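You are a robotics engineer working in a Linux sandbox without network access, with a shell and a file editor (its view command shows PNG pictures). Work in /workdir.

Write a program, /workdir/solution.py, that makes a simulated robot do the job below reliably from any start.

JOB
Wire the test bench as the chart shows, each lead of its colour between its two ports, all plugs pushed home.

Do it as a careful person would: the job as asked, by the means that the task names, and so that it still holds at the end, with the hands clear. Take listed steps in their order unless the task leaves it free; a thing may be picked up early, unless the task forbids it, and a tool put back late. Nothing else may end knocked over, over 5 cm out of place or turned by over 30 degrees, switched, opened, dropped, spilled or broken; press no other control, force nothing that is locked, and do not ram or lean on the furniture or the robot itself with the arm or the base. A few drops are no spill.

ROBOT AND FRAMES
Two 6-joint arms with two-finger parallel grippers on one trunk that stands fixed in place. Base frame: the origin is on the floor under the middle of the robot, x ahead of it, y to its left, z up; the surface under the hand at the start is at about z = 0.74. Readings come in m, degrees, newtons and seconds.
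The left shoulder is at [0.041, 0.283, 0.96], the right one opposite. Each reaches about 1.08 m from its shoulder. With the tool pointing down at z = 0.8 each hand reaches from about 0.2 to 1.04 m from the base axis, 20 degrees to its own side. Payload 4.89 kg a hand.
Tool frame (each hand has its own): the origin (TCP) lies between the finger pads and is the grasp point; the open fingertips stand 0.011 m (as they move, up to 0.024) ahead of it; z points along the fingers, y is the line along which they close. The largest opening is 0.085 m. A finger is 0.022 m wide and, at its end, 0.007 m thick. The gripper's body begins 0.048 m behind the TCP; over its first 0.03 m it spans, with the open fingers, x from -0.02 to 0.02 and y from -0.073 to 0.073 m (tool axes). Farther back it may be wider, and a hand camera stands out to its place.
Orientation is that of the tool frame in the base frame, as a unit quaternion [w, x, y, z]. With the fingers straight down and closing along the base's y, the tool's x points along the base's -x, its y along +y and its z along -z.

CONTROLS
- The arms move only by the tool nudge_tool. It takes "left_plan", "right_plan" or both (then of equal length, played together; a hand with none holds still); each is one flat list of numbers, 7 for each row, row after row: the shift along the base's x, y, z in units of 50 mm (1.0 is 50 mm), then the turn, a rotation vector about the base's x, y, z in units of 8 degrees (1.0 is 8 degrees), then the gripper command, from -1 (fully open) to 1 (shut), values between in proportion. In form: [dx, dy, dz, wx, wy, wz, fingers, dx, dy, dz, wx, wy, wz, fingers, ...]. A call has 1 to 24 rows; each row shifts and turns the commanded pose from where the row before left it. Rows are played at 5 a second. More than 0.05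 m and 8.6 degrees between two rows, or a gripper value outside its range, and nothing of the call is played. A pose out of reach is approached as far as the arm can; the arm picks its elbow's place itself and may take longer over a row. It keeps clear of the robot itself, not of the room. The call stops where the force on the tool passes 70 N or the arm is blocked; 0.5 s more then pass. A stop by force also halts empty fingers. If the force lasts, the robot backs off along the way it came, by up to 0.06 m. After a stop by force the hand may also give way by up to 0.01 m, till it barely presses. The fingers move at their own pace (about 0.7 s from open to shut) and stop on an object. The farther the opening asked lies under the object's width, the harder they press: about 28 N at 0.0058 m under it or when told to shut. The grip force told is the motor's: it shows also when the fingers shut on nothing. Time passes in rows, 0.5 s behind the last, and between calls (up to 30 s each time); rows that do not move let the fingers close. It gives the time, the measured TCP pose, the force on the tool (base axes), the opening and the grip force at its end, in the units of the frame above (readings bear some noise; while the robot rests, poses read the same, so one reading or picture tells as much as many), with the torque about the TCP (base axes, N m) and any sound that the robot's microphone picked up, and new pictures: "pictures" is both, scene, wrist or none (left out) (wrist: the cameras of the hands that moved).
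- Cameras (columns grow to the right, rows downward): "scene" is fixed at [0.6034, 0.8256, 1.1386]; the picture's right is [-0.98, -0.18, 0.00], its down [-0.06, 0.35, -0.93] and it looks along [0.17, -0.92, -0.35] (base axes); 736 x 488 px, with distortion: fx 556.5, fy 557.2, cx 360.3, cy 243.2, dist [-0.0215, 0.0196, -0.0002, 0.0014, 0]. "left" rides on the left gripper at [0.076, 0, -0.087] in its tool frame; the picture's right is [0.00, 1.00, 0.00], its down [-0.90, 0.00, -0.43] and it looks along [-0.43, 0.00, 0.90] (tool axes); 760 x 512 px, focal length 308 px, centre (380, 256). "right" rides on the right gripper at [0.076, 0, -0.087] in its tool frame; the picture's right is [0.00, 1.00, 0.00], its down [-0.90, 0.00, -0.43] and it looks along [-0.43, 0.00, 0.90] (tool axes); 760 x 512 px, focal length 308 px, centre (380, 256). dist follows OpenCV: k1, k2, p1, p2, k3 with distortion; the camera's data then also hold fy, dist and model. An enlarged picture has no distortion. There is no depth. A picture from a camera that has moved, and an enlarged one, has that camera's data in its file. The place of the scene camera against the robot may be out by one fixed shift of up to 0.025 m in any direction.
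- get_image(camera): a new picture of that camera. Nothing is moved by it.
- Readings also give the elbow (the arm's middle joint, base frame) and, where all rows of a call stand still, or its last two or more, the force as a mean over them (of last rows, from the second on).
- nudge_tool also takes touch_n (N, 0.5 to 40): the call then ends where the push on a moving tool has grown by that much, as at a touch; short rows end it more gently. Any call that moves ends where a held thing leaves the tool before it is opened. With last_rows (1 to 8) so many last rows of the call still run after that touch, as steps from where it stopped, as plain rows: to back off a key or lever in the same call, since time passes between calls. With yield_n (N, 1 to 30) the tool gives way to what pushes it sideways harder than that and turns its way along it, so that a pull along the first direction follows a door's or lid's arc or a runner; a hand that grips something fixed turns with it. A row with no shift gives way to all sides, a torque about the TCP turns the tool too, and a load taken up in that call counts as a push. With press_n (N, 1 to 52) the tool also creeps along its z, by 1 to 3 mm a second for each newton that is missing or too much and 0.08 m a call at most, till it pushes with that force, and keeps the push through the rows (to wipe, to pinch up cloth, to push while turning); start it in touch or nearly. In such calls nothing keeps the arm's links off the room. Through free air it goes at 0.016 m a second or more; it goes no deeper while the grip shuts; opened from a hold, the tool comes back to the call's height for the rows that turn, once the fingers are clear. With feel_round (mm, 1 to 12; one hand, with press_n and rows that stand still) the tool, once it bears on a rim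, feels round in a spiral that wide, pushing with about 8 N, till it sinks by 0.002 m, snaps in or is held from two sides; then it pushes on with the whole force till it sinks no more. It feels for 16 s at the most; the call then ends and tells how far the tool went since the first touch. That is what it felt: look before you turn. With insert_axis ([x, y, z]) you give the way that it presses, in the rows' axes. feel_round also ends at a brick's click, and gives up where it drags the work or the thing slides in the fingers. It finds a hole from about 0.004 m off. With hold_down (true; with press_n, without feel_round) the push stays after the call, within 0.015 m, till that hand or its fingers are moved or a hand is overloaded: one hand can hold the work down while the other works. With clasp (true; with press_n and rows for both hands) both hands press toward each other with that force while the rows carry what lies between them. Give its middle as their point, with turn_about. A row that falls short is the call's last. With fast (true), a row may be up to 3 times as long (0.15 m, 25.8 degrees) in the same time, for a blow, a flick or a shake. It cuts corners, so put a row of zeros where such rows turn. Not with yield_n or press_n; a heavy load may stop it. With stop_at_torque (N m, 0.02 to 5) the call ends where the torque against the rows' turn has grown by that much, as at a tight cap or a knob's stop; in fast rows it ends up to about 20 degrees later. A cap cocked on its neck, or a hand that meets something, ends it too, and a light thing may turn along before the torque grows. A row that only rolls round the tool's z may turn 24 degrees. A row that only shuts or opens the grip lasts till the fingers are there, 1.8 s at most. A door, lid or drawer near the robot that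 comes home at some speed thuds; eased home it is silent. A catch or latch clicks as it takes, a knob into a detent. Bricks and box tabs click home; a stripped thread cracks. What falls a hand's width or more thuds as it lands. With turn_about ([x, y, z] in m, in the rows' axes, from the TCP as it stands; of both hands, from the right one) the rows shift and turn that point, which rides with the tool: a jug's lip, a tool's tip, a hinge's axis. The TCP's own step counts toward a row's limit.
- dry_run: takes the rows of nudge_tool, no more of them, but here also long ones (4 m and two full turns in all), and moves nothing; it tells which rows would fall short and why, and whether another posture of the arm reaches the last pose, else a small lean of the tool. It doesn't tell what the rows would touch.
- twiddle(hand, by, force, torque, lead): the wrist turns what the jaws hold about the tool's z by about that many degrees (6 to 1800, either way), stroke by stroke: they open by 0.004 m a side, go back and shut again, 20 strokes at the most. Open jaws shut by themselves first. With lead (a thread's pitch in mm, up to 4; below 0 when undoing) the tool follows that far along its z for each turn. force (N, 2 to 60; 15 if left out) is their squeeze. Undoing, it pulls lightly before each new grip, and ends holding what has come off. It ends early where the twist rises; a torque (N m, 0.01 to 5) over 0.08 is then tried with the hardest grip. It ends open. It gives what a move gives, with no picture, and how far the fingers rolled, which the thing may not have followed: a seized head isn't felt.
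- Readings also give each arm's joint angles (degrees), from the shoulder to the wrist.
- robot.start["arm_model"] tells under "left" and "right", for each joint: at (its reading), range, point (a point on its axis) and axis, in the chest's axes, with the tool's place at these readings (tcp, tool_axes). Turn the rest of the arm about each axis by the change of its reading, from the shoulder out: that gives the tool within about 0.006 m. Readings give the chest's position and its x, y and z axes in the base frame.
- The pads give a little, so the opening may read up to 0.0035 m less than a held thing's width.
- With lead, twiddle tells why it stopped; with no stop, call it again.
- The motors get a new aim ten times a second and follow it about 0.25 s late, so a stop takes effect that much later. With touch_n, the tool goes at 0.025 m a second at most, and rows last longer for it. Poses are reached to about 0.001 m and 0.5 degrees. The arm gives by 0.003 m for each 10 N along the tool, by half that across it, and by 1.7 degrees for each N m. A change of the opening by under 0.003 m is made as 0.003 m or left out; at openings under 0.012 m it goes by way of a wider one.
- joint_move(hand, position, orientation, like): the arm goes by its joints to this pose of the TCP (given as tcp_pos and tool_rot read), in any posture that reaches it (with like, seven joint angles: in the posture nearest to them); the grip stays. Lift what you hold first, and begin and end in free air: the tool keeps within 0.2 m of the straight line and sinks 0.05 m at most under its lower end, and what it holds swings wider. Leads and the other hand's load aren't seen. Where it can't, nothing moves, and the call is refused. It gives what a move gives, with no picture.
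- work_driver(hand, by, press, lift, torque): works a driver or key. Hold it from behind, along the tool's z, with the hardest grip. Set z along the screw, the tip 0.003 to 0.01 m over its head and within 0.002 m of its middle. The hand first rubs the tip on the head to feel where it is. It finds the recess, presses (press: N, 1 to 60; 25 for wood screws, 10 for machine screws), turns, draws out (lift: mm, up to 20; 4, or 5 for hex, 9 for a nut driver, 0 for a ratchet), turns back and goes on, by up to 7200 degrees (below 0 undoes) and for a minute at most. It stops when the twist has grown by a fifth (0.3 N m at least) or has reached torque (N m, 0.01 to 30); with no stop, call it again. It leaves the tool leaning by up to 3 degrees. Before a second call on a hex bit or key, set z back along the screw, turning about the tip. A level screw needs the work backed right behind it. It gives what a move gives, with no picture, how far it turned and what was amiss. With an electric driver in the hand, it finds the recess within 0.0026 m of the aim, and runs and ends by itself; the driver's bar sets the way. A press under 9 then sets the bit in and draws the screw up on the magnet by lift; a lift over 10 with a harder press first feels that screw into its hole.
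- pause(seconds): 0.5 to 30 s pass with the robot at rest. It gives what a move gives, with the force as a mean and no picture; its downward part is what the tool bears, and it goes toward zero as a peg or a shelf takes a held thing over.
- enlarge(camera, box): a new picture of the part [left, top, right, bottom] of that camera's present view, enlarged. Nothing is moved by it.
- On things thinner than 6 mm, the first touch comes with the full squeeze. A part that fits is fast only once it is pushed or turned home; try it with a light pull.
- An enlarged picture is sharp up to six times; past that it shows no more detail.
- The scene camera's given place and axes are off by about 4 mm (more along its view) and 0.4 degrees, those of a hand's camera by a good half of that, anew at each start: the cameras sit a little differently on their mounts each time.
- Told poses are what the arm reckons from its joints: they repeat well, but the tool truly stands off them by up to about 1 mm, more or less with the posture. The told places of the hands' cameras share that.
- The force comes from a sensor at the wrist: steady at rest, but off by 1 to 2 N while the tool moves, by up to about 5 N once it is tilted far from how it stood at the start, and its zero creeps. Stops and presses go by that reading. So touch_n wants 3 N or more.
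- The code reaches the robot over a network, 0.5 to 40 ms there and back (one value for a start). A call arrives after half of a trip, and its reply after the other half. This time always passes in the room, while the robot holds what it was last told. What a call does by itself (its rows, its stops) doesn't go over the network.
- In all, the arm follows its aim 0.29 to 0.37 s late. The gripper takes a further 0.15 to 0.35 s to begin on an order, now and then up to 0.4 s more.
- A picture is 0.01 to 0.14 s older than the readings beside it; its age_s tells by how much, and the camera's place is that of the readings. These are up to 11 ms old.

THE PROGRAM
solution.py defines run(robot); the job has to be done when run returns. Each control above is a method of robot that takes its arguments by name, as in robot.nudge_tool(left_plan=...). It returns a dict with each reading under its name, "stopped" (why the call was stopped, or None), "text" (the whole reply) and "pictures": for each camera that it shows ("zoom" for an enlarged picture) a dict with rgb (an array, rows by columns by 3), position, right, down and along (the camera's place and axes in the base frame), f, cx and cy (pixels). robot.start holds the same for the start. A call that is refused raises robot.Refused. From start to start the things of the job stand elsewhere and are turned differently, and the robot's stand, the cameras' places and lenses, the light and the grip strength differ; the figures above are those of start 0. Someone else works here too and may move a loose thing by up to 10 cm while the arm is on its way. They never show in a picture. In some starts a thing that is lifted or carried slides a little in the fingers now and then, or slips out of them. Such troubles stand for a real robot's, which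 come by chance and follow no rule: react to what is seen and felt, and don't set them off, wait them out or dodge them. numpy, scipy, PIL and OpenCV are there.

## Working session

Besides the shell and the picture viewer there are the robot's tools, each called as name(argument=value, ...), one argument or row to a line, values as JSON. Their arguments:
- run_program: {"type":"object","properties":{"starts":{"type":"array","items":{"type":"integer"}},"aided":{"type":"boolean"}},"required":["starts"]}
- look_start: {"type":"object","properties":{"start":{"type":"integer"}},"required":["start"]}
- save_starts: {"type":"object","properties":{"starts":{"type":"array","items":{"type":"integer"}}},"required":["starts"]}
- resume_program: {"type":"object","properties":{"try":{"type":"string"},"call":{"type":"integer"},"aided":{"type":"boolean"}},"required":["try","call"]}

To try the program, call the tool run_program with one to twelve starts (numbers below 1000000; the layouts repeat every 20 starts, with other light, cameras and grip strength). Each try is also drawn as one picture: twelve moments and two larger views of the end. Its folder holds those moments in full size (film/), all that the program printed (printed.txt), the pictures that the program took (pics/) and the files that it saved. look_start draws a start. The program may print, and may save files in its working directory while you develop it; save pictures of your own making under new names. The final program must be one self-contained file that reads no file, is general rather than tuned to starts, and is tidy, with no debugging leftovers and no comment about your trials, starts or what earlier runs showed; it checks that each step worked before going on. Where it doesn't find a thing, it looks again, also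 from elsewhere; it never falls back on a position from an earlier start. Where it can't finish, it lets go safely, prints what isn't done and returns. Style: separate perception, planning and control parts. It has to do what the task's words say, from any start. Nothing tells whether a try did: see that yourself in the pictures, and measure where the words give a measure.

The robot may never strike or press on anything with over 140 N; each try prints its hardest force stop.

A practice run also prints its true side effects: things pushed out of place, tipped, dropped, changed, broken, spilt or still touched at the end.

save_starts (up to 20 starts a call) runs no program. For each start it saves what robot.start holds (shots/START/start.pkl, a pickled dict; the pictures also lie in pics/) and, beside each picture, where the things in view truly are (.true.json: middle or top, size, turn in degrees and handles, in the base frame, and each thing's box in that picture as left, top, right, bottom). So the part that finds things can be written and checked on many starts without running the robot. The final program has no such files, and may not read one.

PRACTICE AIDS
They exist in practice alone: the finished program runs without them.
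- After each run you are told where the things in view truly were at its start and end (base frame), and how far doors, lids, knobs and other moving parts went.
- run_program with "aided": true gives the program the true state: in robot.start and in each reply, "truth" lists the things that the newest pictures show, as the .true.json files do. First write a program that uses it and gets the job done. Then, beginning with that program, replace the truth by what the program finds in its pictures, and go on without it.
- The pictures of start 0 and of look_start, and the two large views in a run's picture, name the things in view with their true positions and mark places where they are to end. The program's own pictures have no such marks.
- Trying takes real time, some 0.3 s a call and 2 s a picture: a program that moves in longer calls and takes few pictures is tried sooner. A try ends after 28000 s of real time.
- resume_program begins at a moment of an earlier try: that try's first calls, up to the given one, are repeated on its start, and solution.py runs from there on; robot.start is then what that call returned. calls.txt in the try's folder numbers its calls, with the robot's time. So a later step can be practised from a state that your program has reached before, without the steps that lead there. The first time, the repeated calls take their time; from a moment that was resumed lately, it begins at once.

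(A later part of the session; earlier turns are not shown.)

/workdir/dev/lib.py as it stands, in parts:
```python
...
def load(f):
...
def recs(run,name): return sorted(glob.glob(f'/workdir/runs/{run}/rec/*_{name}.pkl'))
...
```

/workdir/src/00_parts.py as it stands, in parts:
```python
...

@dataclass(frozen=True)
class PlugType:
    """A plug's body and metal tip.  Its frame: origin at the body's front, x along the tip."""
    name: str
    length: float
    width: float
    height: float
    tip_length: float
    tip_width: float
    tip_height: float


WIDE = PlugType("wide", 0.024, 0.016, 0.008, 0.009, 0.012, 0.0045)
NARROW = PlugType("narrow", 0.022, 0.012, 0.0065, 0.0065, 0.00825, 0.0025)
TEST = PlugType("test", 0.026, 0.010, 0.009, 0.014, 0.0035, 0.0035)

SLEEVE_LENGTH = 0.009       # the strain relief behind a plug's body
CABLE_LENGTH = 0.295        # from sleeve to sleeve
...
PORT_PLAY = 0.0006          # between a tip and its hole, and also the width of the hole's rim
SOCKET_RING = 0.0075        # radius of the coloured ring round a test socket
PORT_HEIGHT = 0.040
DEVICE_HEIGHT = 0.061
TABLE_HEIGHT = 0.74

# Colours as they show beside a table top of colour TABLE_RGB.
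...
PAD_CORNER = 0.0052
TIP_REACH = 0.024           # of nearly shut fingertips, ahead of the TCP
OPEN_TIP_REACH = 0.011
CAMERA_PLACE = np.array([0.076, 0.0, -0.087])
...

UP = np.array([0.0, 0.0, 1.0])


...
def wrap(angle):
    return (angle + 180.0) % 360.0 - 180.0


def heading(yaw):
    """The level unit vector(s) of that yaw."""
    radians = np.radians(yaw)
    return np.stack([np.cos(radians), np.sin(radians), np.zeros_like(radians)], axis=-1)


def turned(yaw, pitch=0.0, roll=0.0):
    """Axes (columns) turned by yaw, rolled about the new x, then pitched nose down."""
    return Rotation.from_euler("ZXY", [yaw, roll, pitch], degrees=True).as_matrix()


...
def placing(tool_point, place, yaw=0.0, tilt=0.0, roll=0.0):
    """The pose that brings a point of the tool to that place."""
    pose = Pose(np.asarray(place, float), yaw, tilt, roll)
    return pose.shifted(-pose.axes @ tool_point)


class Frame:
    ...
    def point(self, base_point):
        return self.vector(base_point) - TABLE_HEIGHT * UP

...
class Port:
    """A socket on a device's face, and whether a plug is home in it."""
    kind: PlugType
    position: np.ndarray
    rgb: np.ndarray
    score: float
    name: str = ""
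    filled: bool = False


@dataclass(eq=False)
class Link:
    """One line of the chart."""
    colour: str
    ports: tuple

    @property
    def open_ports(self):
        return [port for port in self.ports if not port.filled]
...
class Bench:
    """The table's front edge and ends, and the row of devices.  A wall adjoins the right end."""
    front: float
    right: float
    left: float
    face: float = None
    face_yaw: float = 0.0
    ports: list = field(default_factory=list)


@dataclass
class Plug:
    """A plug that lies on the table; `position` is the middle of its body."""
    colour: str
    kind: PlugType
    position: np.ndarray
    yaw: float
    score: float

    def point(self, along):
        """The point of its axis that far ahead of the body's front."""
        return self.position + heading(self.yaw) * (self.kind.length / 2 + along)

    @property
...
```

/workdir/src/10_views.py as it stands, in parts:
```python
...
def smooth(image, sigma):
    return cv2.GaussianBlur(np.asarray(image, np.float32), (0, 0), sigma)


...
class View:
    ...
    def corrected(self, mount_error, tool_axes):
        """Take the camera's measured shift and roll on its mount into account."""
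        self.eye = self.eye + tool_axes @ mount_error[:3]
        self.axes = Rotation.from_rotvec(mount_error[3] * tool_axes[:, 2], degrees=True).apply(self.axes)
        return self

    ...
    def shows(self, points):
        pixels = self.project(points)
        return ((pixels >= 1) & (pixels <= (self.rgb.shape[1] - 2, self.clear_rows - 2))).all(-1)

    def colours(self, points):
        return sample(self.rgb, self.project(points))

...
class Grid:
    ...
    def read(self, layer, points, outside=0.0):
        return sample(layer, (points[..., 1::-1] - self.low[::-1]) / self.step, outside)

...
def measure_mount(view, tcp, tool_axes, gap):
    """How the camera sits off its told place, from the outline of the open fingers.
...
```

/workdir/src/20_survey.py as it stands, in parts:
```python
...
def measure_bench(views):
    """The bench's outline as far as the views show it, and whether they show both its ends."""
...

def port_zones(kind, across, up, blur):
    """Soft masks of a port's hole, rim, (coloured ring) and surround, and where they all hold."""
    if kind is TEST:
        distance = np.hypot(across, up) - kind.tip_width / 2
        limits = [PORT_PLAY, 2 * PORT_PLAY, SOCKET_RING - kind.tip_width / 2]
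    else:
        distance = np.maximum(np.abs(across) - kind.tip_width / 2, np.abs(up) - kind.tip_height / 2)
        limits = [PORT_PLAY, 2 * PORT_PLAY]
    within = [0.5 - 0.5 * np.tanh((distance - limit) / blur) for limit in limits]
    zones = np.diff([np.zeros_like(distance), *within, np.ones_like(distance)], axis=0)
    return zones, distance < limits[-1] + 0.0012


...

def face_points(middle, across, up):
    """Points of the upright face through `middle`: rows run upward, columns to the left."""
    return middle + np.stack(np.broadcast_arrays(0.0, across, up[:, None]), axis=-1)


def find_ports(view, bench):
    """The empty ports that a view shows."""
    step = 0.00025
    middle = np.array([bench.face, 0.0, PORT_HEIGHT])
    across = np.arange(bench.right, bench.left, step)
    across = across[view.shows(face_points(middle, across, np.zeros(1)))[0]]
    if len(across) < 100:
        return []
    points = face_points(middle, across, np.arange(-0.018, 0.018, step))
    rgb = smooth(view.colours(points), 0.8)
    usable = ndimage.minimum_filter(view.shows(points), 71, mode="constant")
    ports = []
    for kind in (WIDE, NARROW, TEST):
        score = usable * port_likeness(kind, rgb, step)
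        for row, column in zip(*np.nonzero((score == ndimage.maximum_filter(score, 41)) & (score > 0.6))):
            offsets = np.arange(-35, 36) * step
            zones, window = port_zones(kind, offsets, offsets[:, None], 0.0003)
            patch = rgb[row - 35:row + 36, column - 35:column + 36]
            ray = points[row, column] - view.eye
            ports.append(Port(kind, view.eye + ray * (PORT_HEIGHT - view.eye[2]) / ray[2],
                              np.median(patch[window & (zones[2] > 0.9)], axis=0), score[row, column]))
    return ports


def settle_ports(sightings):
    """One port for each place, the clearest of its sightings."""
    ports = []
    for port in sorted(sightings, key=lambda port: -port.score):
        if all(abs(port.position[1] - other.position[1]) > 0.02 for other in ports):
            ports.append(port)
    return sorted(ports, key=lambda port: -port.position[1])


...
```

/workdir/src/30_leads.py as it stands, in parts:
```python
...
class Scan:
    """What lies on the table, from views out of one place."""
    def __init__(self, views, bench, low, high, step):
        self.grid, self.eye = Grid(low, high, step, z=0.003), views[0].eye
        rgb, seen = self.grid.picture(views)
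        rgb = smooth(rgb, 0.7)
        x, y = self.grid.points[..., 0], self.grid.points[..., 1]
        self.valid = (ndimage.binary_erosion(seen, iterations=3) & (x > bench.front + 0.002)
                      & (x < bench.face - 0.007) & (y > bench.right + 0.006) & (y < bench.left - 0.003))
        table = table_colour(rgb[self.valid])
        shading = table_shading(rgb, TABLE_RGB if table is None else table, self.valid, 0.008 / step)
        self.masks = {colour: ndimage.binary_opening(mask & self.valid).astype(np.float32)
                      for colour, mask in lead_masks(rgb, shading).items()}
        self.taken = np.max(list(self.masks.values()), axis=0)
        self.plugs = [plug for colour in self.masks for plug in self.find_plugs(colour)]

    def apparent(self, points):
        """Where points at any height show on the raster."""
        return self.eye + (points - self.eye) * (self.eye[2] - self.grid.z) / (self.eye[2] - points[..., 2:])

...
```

View /tmp/a.png

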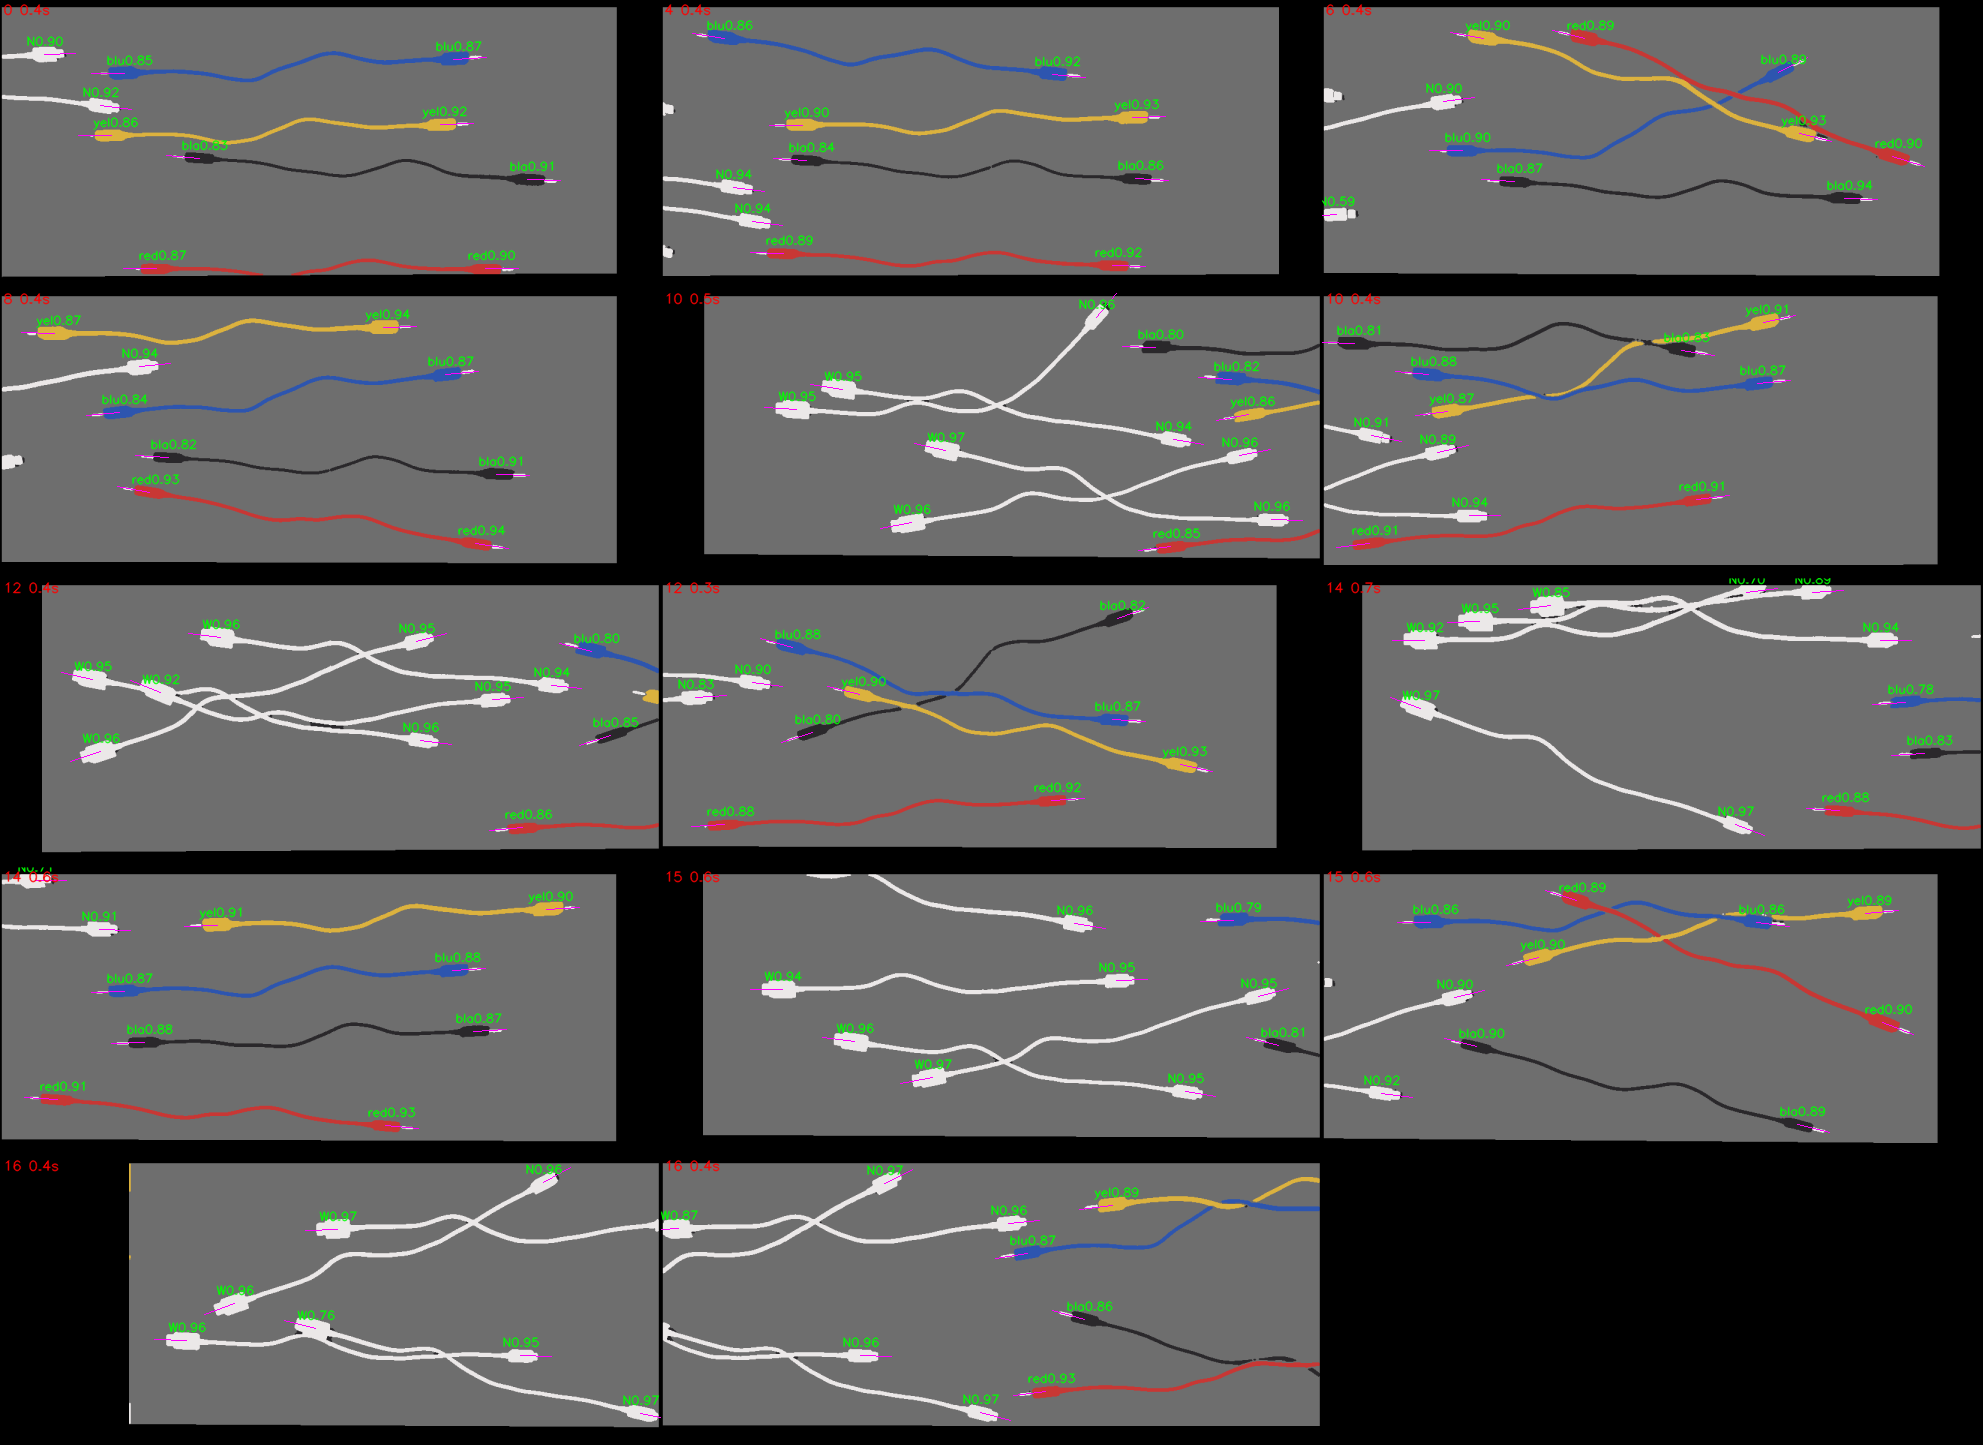

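```bash
cd /workdir && sed -n '/^def run/,$p' runs/005_start0/solution.py | head -40; head -24 runs/005_start0/log.txt | cut -c1-150; sed -n '/^def run/,$p' runs/004_start0/solution.py | head -30;  grep -v pic runs/004_start0/log.txt | cut -c1-130 | tail -22
```

```text
def run(robot):
    L=H(robot,'left'); R=H(robot,'right')
    R.go([0.62,-0.42,1.0],toolR(60,35))
    pick(L,[0.847,0.268],91,20,'wide')
    p=L.p
    def snap(n): L.pic('s%d'%n,cam='scene'); R.pic('r%d'%n)
    W=[(*p,91),(0.82,0.25,0.88,91),(0.79,0.19,1.0,91),(0.77,0.10,1.12,91)]
    for i in range(3):
        path(L,W[i:i+2],20); snap(i)
    W=[W[-1],(0.74,0.28,1.14,-70),(0.75,0.24,1.04,-70),(0.77,0.17,0.93,-70),(0.80,0.10,0.84,-45),(0.85,0.083,0.805,0)]
    for i in range(5):
        path(L,W[i:i+2],20); snap(i+3)
        if i==0: L.pic('hang')
    L.pic('end')
1.3s right t 2.6 [ 0.6194 -0.411   1.0034] F [-1.2, 1.2, 1.2] T [-0.21, -0.09, -0.1] gap 0.0851 0.1 J [-27.3, 4.6, 0.0, 113.2, 121.3, 57.5, -82.3] sto
1.6s left t 6.0 [0.8468 0.2604 0.8262] F [-1.3, -0.1, -0.5] T [0.03, -0.16, -0.05] gap 0.0239 0.2 J [7.8, 55.2, 0.0, 56.3, 108.4, 110.0, 99.4] None
1.1s left t 7.4 [0.8472 0.2608 0.7679] F [-0.7, -0.1, -0.9] T [0.05, -0.07, -0.02] gap 0.0239 0.0 J [7.7, 59.0, 0.0, 58.0, 113.9, 109.5, 99.1] None
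1.1s left t 9.0 [0.8472 0.261  0.7677] F [-0.8, -0.1, -1.0] T [0.04, -0.08, -0.03] gap 0.0161 27.6 J [7.6, 59.0, 0.0, 58.0, 113.9, 109.5, 99.1] None
2.3s left t 10.6 [0.8195 0.2499 0.8799] F [-1.0, -0.3, -0.7] T [0.09, -0.11, -0.04] gap 0.0161 27.8 J [8.8, 48.8, 0.0, 59.9, 105.2, 109.7, 100.3] None
pic s0 (488, 736, 3) 556.5 360.3 243.2 1.0s ['stopped', 'text', 'taken', 'pictures']
pic r0 (512, 760, 3) 308.5 380.0 256.0 1.0s ['stopped', 'text', 'taken', 'pictures']
2.7s left t 12.5 [0.7902 0.1902 1.0003] F [-0.7, 0.3, -0.4] T [-0.05, -0.09, -0.04] gap 0.0161 27.2 J [13.5, 43.8, 0.0, 50.6, 89.1, 109.5, 105.8] None
pic s1 (488, 736, 3) 556.5 360.3 243.2 0.9s ['stopped', 'text', 'taken', 'pictures']
pic r1 (512, 760, 3) 308.5 380.0 256.0 0.8s ['stopped', 'text', 'taken', 'pictures']
2.9s left t 14.6 [0.7709 0.0996 1.1197] F [-0.4, -0.6, -1.1] T [0.1, -0.03, -0.01] gap 0.0161 27.6 J [20.1, 55.8, 0.0, 9.8, 58.1, 108.6, 112.1] None
pic s2 (488, 736, 3) 556.5 360.3 243.2 0.9s ['stopped', 'text', 'taken', 'pictures']
pic r2 (512, 760, 3) 308.5 380.0 256.0 0.8s ['stopped', 'text', 'taken', 'pictures']
6.1s left t 19.9 [0.7389 0.2804 1.14  ] F [0.5, -0.7, -0.7] T [0.04, 0.0, 0.01] gap 0.0161 27.9 J [-6.4, 20.4, 0.0, 69.6, 94.9, 70.4, -75.6] None
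pic s3 (488, 736, 3) 556.5 360.3 243.2 1.1s ['stopped', 'text', 'taken', 'pictures']
pic r3 (512, 760, 3) 308.5 380.0 256.0 0.8s ['stopped', 'text', 'taken', 'pictures']
pic hang (512, 760, 3) 308.5 380.0 256.0 0.8s ['stopped', 'text', 'taken', 'pictures']
2.0s left t 21.7 [0.7497 0.2401 1.0396] F [0.1, -0.6, 0.5] T [0.1, -0.01, 0.04] gap 0.0161 27.7 J [-2.6, 24.3, 0.0, 79.0, 109.5, 71.3, -71.6] None
pic s4 (488, 736, 3) 556.5 360.3 243.2 0.9s ['stopped', 'text', 'taken', 'pictures']
pic r4 (512, 760, 3) 308.5 380.0 256.0 0.8s ['stopped', 'text', 'taken', 'pictures']
2.1s left t 23.6 [0.7703 0.1701 0.9301] F [0.5, -1.1, -0.5] T [0.13, 0.04, 0.02] gap 0.0161 28.2 J [3.2, 34.0, 0.0, 81.3, 123.4, 71.6, -65.5] None
pic s5 (488, 736, 3) 556.5 360.3 243.2 0.9s ['stopped', 'text', 'taken', 'pictures']
pic r5 (512, 760, 3) 308.5 380.0 256.0 0.7s ['stopped', 'text', 'taken', 'pictures']
2.7s left t 26.1 [0.8002 0.0989 0.8399] F [0.0, 0.1, -0.2] T [-0.03, -0.02, 0.04] gap 0.0161 27.8 J [10.5, 44.8, 0.0, 79.8, 141.4, 78.8, -33.0] None
def run(robot):
    L=H(robot,'left'); L.g=1
    L.call([[0]*6+[1]]*3)
    for i in range(16):
        r=L.call([[0.02,0,0,0,0,0,1]]+[[0]*6+[1]]*2)
        log([l for l in r['text'].split('\n') if 'sound' in l or 'click' in l or 'hear' in l])
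        if i in (3,7): L.pic('z%d'%i,box([380,310],4))
        if r['left_contact_force'][0]<-28: break
    log(r['text'])
    L.pic('zend',box([380,310],4))
    for i in range(9):
        r=L.call([[-0.02,0,0,0,0,0,1]]+[[0]*6+[1]]*2)
        if r['left_contact_force'][0]>3: break
    L.go(g=G(0.024),settle=3)
    L.pic('open',box([380,310],4))
    L.go(L.p+[-0.01,0,0.05])
    L.pic('up')
    L.pic('upz',box([380,220],3))
    L.pic('s',cam='scene')
right_tool_rot: [0.001, 0.0, 1.0, 0.0]
right_contact_force: [-0.3, 0.6, 0.3]
right_mean force: [-0.26, 0.65, 0.26]
right_wrist_torque: [-0.08, -0.03, 0.0]
right_finger_gap: 0.0851
right_finger_force: 0.1
right_joint angles: [-5.3, 9.7, 0.0, 96.2, 106.0, 90.0, -5.3]
right_elbow: [0.1321, -0.4199, 1.379]
left joints allow a turn about the tool's z of: [180.0, -160.0]
chest position: [-0.0005, 0.0001, 0.9601]
chest axes: [[1.0, 0.0, 0.0007], [0.0, 1.0, 0.0], [-0.0007, 0.0, 1.0]]
1.0s left t 38.0 [0.8855 0.1191 0.8033] F [-25.0, 2.6, 2.4] T [0.02, 0.22, 0.07] gap 0.0161 27.5 J [12.4, 57.3, 0.0, 61.6, 137.1, 
1.2s left t 39.1 [0.8854 0.1191 0.8032] F [-22.2, 2.7, 2.1] T [0.01, 0.18, 0.06] gap 0.0161 27.8 J [12.4, 57.2, 0.0, 61.8, 137.4, 
1.0s left t 40.3 [0.8853 0.1191 0.8032] F [-19.1, 2.6, 1.3] T [0.03, 0.11, 0.06] gap 0.0161 27.8 J [12.4, 57.1, 0.0, 62.0, 137.7, 
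1.0s left t 41.5 [0.8853 0.1191 0.8031] F [-15.7, 2.2, 1.0] T [0.06, 0.08, 0.08] gap 0.0161 27.9 J [12.4, 57.1, 0.0, 62.2, 138.1, 
1.0s left t 42.7 [0.8852 0.1192 0.803 ] F [-11.3, 0.1, 0.8] T [0.0, -0.03, 0.02] gap 0.0161 27.9 J [12.4, 57.0, 0.0, 62.5, 138.6, 
0.9s left t 43.9 [0.8851 0.1192 0.803 ] F [-7.7, -0.2, -1.3] T [-0.03, -0.08, 0.01] gap 0.0161 27.6 J [12.4, 56.9, 0.0, 62.7, 138.
1.2s left t 45.1 [0.885  0.1192 0.8029] F [-4.6, -0.4, -1.9] T [-0.02, -0.13, 0.01] gap 0.0161 27.1 J [12.4, 56.9, 0.0, 62.8, 139.
1.0s left t 46.3 [0.8849 0.1192 0.8029] F [-2.6, -0.1, -2.9] T [-0.04, -0.17, 0.01] gap 0.0161 28.1 J [12.4, 56.8, 0.0, 63.0, 139.
0.9s left t 47.5 [0.8849 0.1192 0.8028] F [1.3, 0.3, -3.4] T [-0.04, -0.15, 0.01] gap 0.0161 27.8 J [12.4, 56.8, 0.0, 63.2, 139.5,
1.2s left t 49.7 [0.8849 0.1192 0.8029] F [-1.9, 0.0, -0.1] T [-0.01, -0.28, 0.02] gap 0.0239 0.0 J [12.4, 56.8, 0.0, 63.1, 139.5,
0.6s left t 50.9 [0.8741 0.1194 0.8542] F [-1.6, 0.6, -0.3] T [-0.11, -0.25, -0.01] gap 0.0239 0.1 J [12.6, 51.8, 0.0, 64.6, 136.0
```

```bash
cd /workdir && python3 - <<'E'
p='/workdir/src/00_parts.py'; s=open(p).read()
s=s.replace('''    face_yaw: float = 0.0
    ports: list = field(default_factory=list)
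''','''    ports: list = field(default_factory=list)

    @property
    def middle(self):
        return (self.left + self.right) / 2

    def edge_distance(self, points):
        """How far these points lie inside the table's open edges."""
        return np.minimum(points[..., 0] - self.front, self.left - points[..., 1])

    def in_row(self, points, margin=0.0):
        """Whether these points lie on or over the row of devices, or within that margin of it."""
        ends = [port.position[1] for port in self.ports]
        return ((points[..., 0] > self.face - margin) & (points[..., 1] < max(ends) + ROW_ENDS[0] + margin)
                & (points[..., 1] > min(ends) - ROW_ENDS[1] - margin))
''')
s=s.replace("DEVICE_HEIGHT = 0.061\n","DEVICE_HEIGHT = 0.061\nROW_ENDS = (0.048, 0.032)   # how far the devices reach beyond the first and the last port\n")
s=s.replace('''    name: str = ""
    filled: bool = False
''','''    name: str = ""
    filled: bool = False

    def ahead(self, distance):
        """The point that far in front of the port."""
        return self.position - distance * FORWARD

    @property
    def cable_end(self):
        """Where the cable leaves a plug that is home here."""
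        return self.ahead(self.kind.length + SLEEVE_LENGTH)
''')
s=s.replace("UP = np.array([0.0, 0.0, 1.0])\n","FORWARD, LEFT, UP = np.eye(3)\n")
s=s.rstrip('\n')+'''


@dataclass
class Hold:
    """A plug in the fingers: its front in the tool frame, and the tool's tilt that makes it level."""
    colour: str
    kind: PlugType
    front: np.ndarray
    tilt: float

    def pose_at(self, port, standoff, roll=0.0):
        """The pose that lines the plug up with a port, with its tip that far in front of it."""
        return placing(self.front, port.ahead(standoff + self.kind.tip_length), 0.0, self.tilt, roll)
'''
s=s.replace("TIP_REACH = 0.024           # of nearly shut fingertips, ahead of the TCP\n","TIP_REACH = 0.0243          # of nearly shut fingertips, ahead of the TCP\n")
open(p,'w').write(s)

p='/workdir/src/20_survey.py'; s=open(p).read()
a=s.index('def port_zones'); b=s.index('def face_points')
s=s[:a]+'''def port_zones(kind, step, ringed):
    """Soft masks of a port's hole, rim, coloured ring (if `ringed`) and surround, and their window."""
    across = np.arange(-round(0.009 / step), round(0.009 / step) + 1) * step
    up = across[:, None]
    if kind is TEST:
        distance = np.hypot(across, up) - kind.tip_width / 2
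    else:
        distance = np.maximum(np.abs(across) - kind.tip_width / 2, np.abs(up) - kind.tip_height / 2)
    limits = [PORT_PLAY, 2 * PORT_PLAY] + [SOCKET_RING - kind.tip_width / 2] * ringed
    within = [0.5 - 0.5 * np.tanh((distance - limit) / 0.0003) for limit in limits]
    zones = np.diff([np.zeros_like(distance), *within, np.ones_like(distance)], axis=0)
    return zones, distance < limits[-1] + 0.0012


def port_likeness(rgb, zones, window):
    """For each place of a face's picture, how much of its variance a port there would explain."""
    basis = np.linalg.qr(np.column_stack([np.ones(window.sum()), zones[:-1, window].T]))[0]
    kernels = np.zeros((basis.shape[1],) + window.shape)
    kernels[:, window] = basis.T
    rgb = rgb.astype(float)
    mean, *parts = [(cv2.filter2D(rgb, -1, kernel) ** 2).sum(-1) for kernel in kernels]
    variance = cv2.filter2D((rgb ** 2).sum(-1), -1, window.astype(float)) - mean
    return sum(parts) / (variance + 40.0 * window.sum())


'''+s[b:]
a=s.index('def find_ports'); b=s.index('def settle_ports')
s=s[:a]+'''def at_port_height(eye, point):
    """Where the ray from the eye through a point passes the ports' height."""
    return eye + (point - eye) * (PORT_HEIGHT - eye[2]) / (point[2] - eye[2])


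def find_ports(view, bench):
    """The empty ports that a view shows."""
    step = 0.00025
    middle = np.array([bench.face, 0.0, PORT_HEIGHT])
    across = np.arange(bench.right, bench.left, step)
    across = across[view.shows(face_points(middle, across, np.zeros(1)))[0]]
    if len(across) < 100:
        return []
    points = face_points(middle, across, np.arange(-0.018, 0.018, step))
    rgb = smooth(view.colours(points), 0.8)
    ports = []
    for kind in (WIDE, NARROW, TEST):
        zones, window = port_zones(kind, step, ringed=kind is TEST)
        half = len(window) // 2
        usable = ndimage.minimum_filter(view.shows(points), len(window), mode="constant")
        score = usable * port_likeness(rgb, zones, window)
        for row, column in zip(*np.nonzero((score == ndimage.maximum_filter(score, 41)) & (score > 0.6))):
            patch = rgb[row - half:row + half + 1, column - half:column + half + 1]
            ports.append(Port(kind, at_port_height(view.eye, points[row, column]),
                              np.median(patch[window & (zones[2] > 0.9)], axis=0), score[row, column]))
    return ports


def locate_port(view, port, reach):
    """Where a close view shows a port, within that reach of its known place, and how clearly."""
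    step, position = 0.00015, port.position
    zones, window = port_zones(port.kind, step, ringed=False)
    half = len(window) // 2
    for search in (reach, 0.001):
        span = np.arange(-round(search / step) - half, round(search / step) + half + 1) * step
        points = face_points(position, span, span)
        score = port_likeness(smooth(view.colours(points), 1.0), zones, window)[half:-half, half:-half]
        peak = np.unravel_index(score.argmax(), score.shape)
        patch = (ndimage.label(score > 0.9 * score.max())[0] > 0) & (np.hypot(*(
            np.indices(score.shape) - np.reshape(peak, (2, 1, 1)))) < 6)
        row, column = ndimage.center_of_mass(patch * (score - 0.9 * score.max()))
        up, across = span[half] + step * np.array([row, column])
        position = at_port_height(view.eye, position + up * UP + across * LEFT)
    return position, float(score.max())


'''+s[b:]
s=s.replace('''        patch = (ndimage.label(score > 0.9 * score.max())[0] > 0) & (np.hypot(*(
            np.indices(score.shape) - np.reshape(peak, (2, 1, 1)))) < 6)
        row, column = ndimage.center_of_mass(patch * (score - 0.9 * score.max()))
''','''        summits = ndimage.label(score >= 0.9 * score.max())[0]
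        row, column = ndimage.center_of_mass(score - 0.89 * score.max(), summits, summits[peak])
''')
open(p,'w').write(s)

p='/workdir/src/30_leads.py'; s=open(p).read()
a=s.index('        x, y = self.grid.points'); b=s.index('        table = table_colour')
s=s[:a]+'''        points = self.grid.points
        over_devices = points + (self.eye - points) * DEVICE_HEIGHT / self.eye[2]
        self.valid = (ndimage.binary_erosion(seen, iterations=3) & (bench.edge_distance(points) > 0.003)
                      & (points[..., 1] > bench.right + 0.006)
                      & ~bench.in_row(points, 0.007) & ~bench.in_row(over_devices))
'''+s[b:]
s=s.rstrip('\n')+'''

    def follow_cable(self, colour, start, yaw):
        """The likeliest courses of a cable from a point on.

        Yields for each step the length so far, and the courses' points, last yaws and costs.
        """
        stride, turns = 0.005, np.arange(-18.0, 19.0, 4.5)
        mask = self.masks[colour]
        layer = np.maximum(smooth(mask, 0.001 / self.grid.step), 0.6 * (self.taken - mask))
        shifts = np.linspace(-0.003, 0.003, 7)[:, None] * heading(yaw + 90.0)
        courses = (self.apparent(start) + shifts)[:, None]
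        yaws, costs = np.full(len(courses), float(yaw)), np.zeros(len(courses))
        for count in range(1, int(1.25 * CABLE_LENGTH / stride)):
            yaws = (yaws[:, None] + turns).ravel()
            parents = np.repeat(np.arange(len(courses)), len(turns))
            ends = courses[parents, -1] + stride * heading(yaws)
            missing = 1.0 - self.grid.read(layer, np.stack([ends, ends - stride / 2 * heading(yaws)])).mean(0)
            costs = (costs[:, None] + (turns / 25.0) ** 2).ravel() + 3.0 * missing ** 2
            order = np.argsort(costs)
            cells = np.column_stack([ends[order, :2] / 0.0015, yaws[order] / 9.0]).round()
            kept = order[np.sort(np.unique(cells, axis=0, return_index=True)[1])[:600]]
            courses = np.concatenate([courses[parents[kept]], ends[kept, None]], axis=1)
            yaws, costs = yaws[kept], costs[kept]
            yield count * stride, courses, yaws, costs

    def trace(self, colour, start, yaw, plugs):
        """For each of these plugs, how unlikely it is to end the cable that leaves a point."""
        doubts = np.full(len(plugs), 30.0)
        for length, courses, yaws, costs in self.follow_cable(colour, start, yaw):
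            for number, plug in enumerate(plugs):
                misfit = ((np.linalg.norm(courses[:, -1] - self.apparent(plug.cable_end), axis=1) / 0.004) ** 2
                          + (wrap(yaws - plug.yaw) / 20.0) ** 2 + ((length - CABLE_LENGTH) / 0.015) ** 2)
                doubts[number] = min(doubts[number], (costs + misfit).min())
        return doubts
'''
open(p,'w').write(s)
E
cat > /tmp/t.py <<'E'
exec(open('/workdir/dev/lib.py').read())
for s in (0,1,4,6,8,10,12,14,15,16):
    r=f'008_start{s}'
    bench,_=measure_bench(load(recs(r,'bench')[0])[0])
    bench.ports=[Port(TEST,np.array([.9,y,0]),0,0) for y in (bench.left-.131,bench.right+.108)]
    v,p,R,gap=load(recs(r,'mount')[0]); e,q=measure_mount(v,p,R,gap)
    vs=[v.corrected(e,turned(0,172)) for v in load(recs(r,'scan')[0])[0]]
    vs=vs[1:]+vs[:1]
    sc=Scan(vs,bench,(bench.front,vs[0].eye[1]-0.4),(bench.face+.06,vs[0].eye[1]+0.4),0.0006)
    N=[p for p in sc.plugs if p.kind is NARROW]; t=time.time()
    print(s,*[sc.trace('white',p.cable_end,p.yaw+180,N).round(1) for p in sc.plugs if p.kind is WIDE],'%.1f'%(time.time()-t))
E
python3 /tmp/t.py
```

```text
0 [30.  30.   1.8 14.7] [30.   2.2 30.  30. ] [30.  30.  19.3  1.9] [ 2. 30. 30. 30.] 2.2
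1 [30.  2. 30. 30.] [30.  30.  30.   1.8] [23. 30.  2. 30.] [ 2.1 30.  30.  30. ] 1.9
4 [ 2.2 30.  30.  30. ] [30.   1.7 30.  15.5] [30.  30.  30.   1.7] [30.  30.   1.7 30. ] 2.0
6 [30.  30.   1.7 30. ] [ 1.9 30.  30.  30. ] [30.   1.3 30.  14.5] [30.  11.1 30.   1.6] 2.1
8 [13.8  2.4 30.  30. ] [30.  30.  30.   2.1] [ 2.4 16.4 30.  30. ] [30.  30.   1.9 30. ] 2.0
10 [ 2.2  7.5 30.  30. ] [ 5.8  2.2 30.  30. ] [30.  30.   9.   1.7] [30.  30.   2.4 12.6] 1.8
12 [ 2.1  1.6 25.3 30. ] [ 1.5  1.6 26.5 30. ] [30.  30.  30.   1.8] [19.5 20.4  1.8 23.9] 2.3
14 [ 1.9 30.  30.  30. ] [30.  26.6  1.5 15.8] [30.  30.  17.1  1.6] [30.   1.7 22.5 30. ] 2.3
15 [30.   1.9 27.2 30. ] [30.  30.   2.4 30. ] [30.  30.  30.   2.2] [30. 30. 30. 30.] 2.4
16 [30.  30.  30.   2.1] [30.  30.   1.8 30. ] [30.  2. 30. 30.] [ 2.2 30.  30.  30. ] 2.2
```

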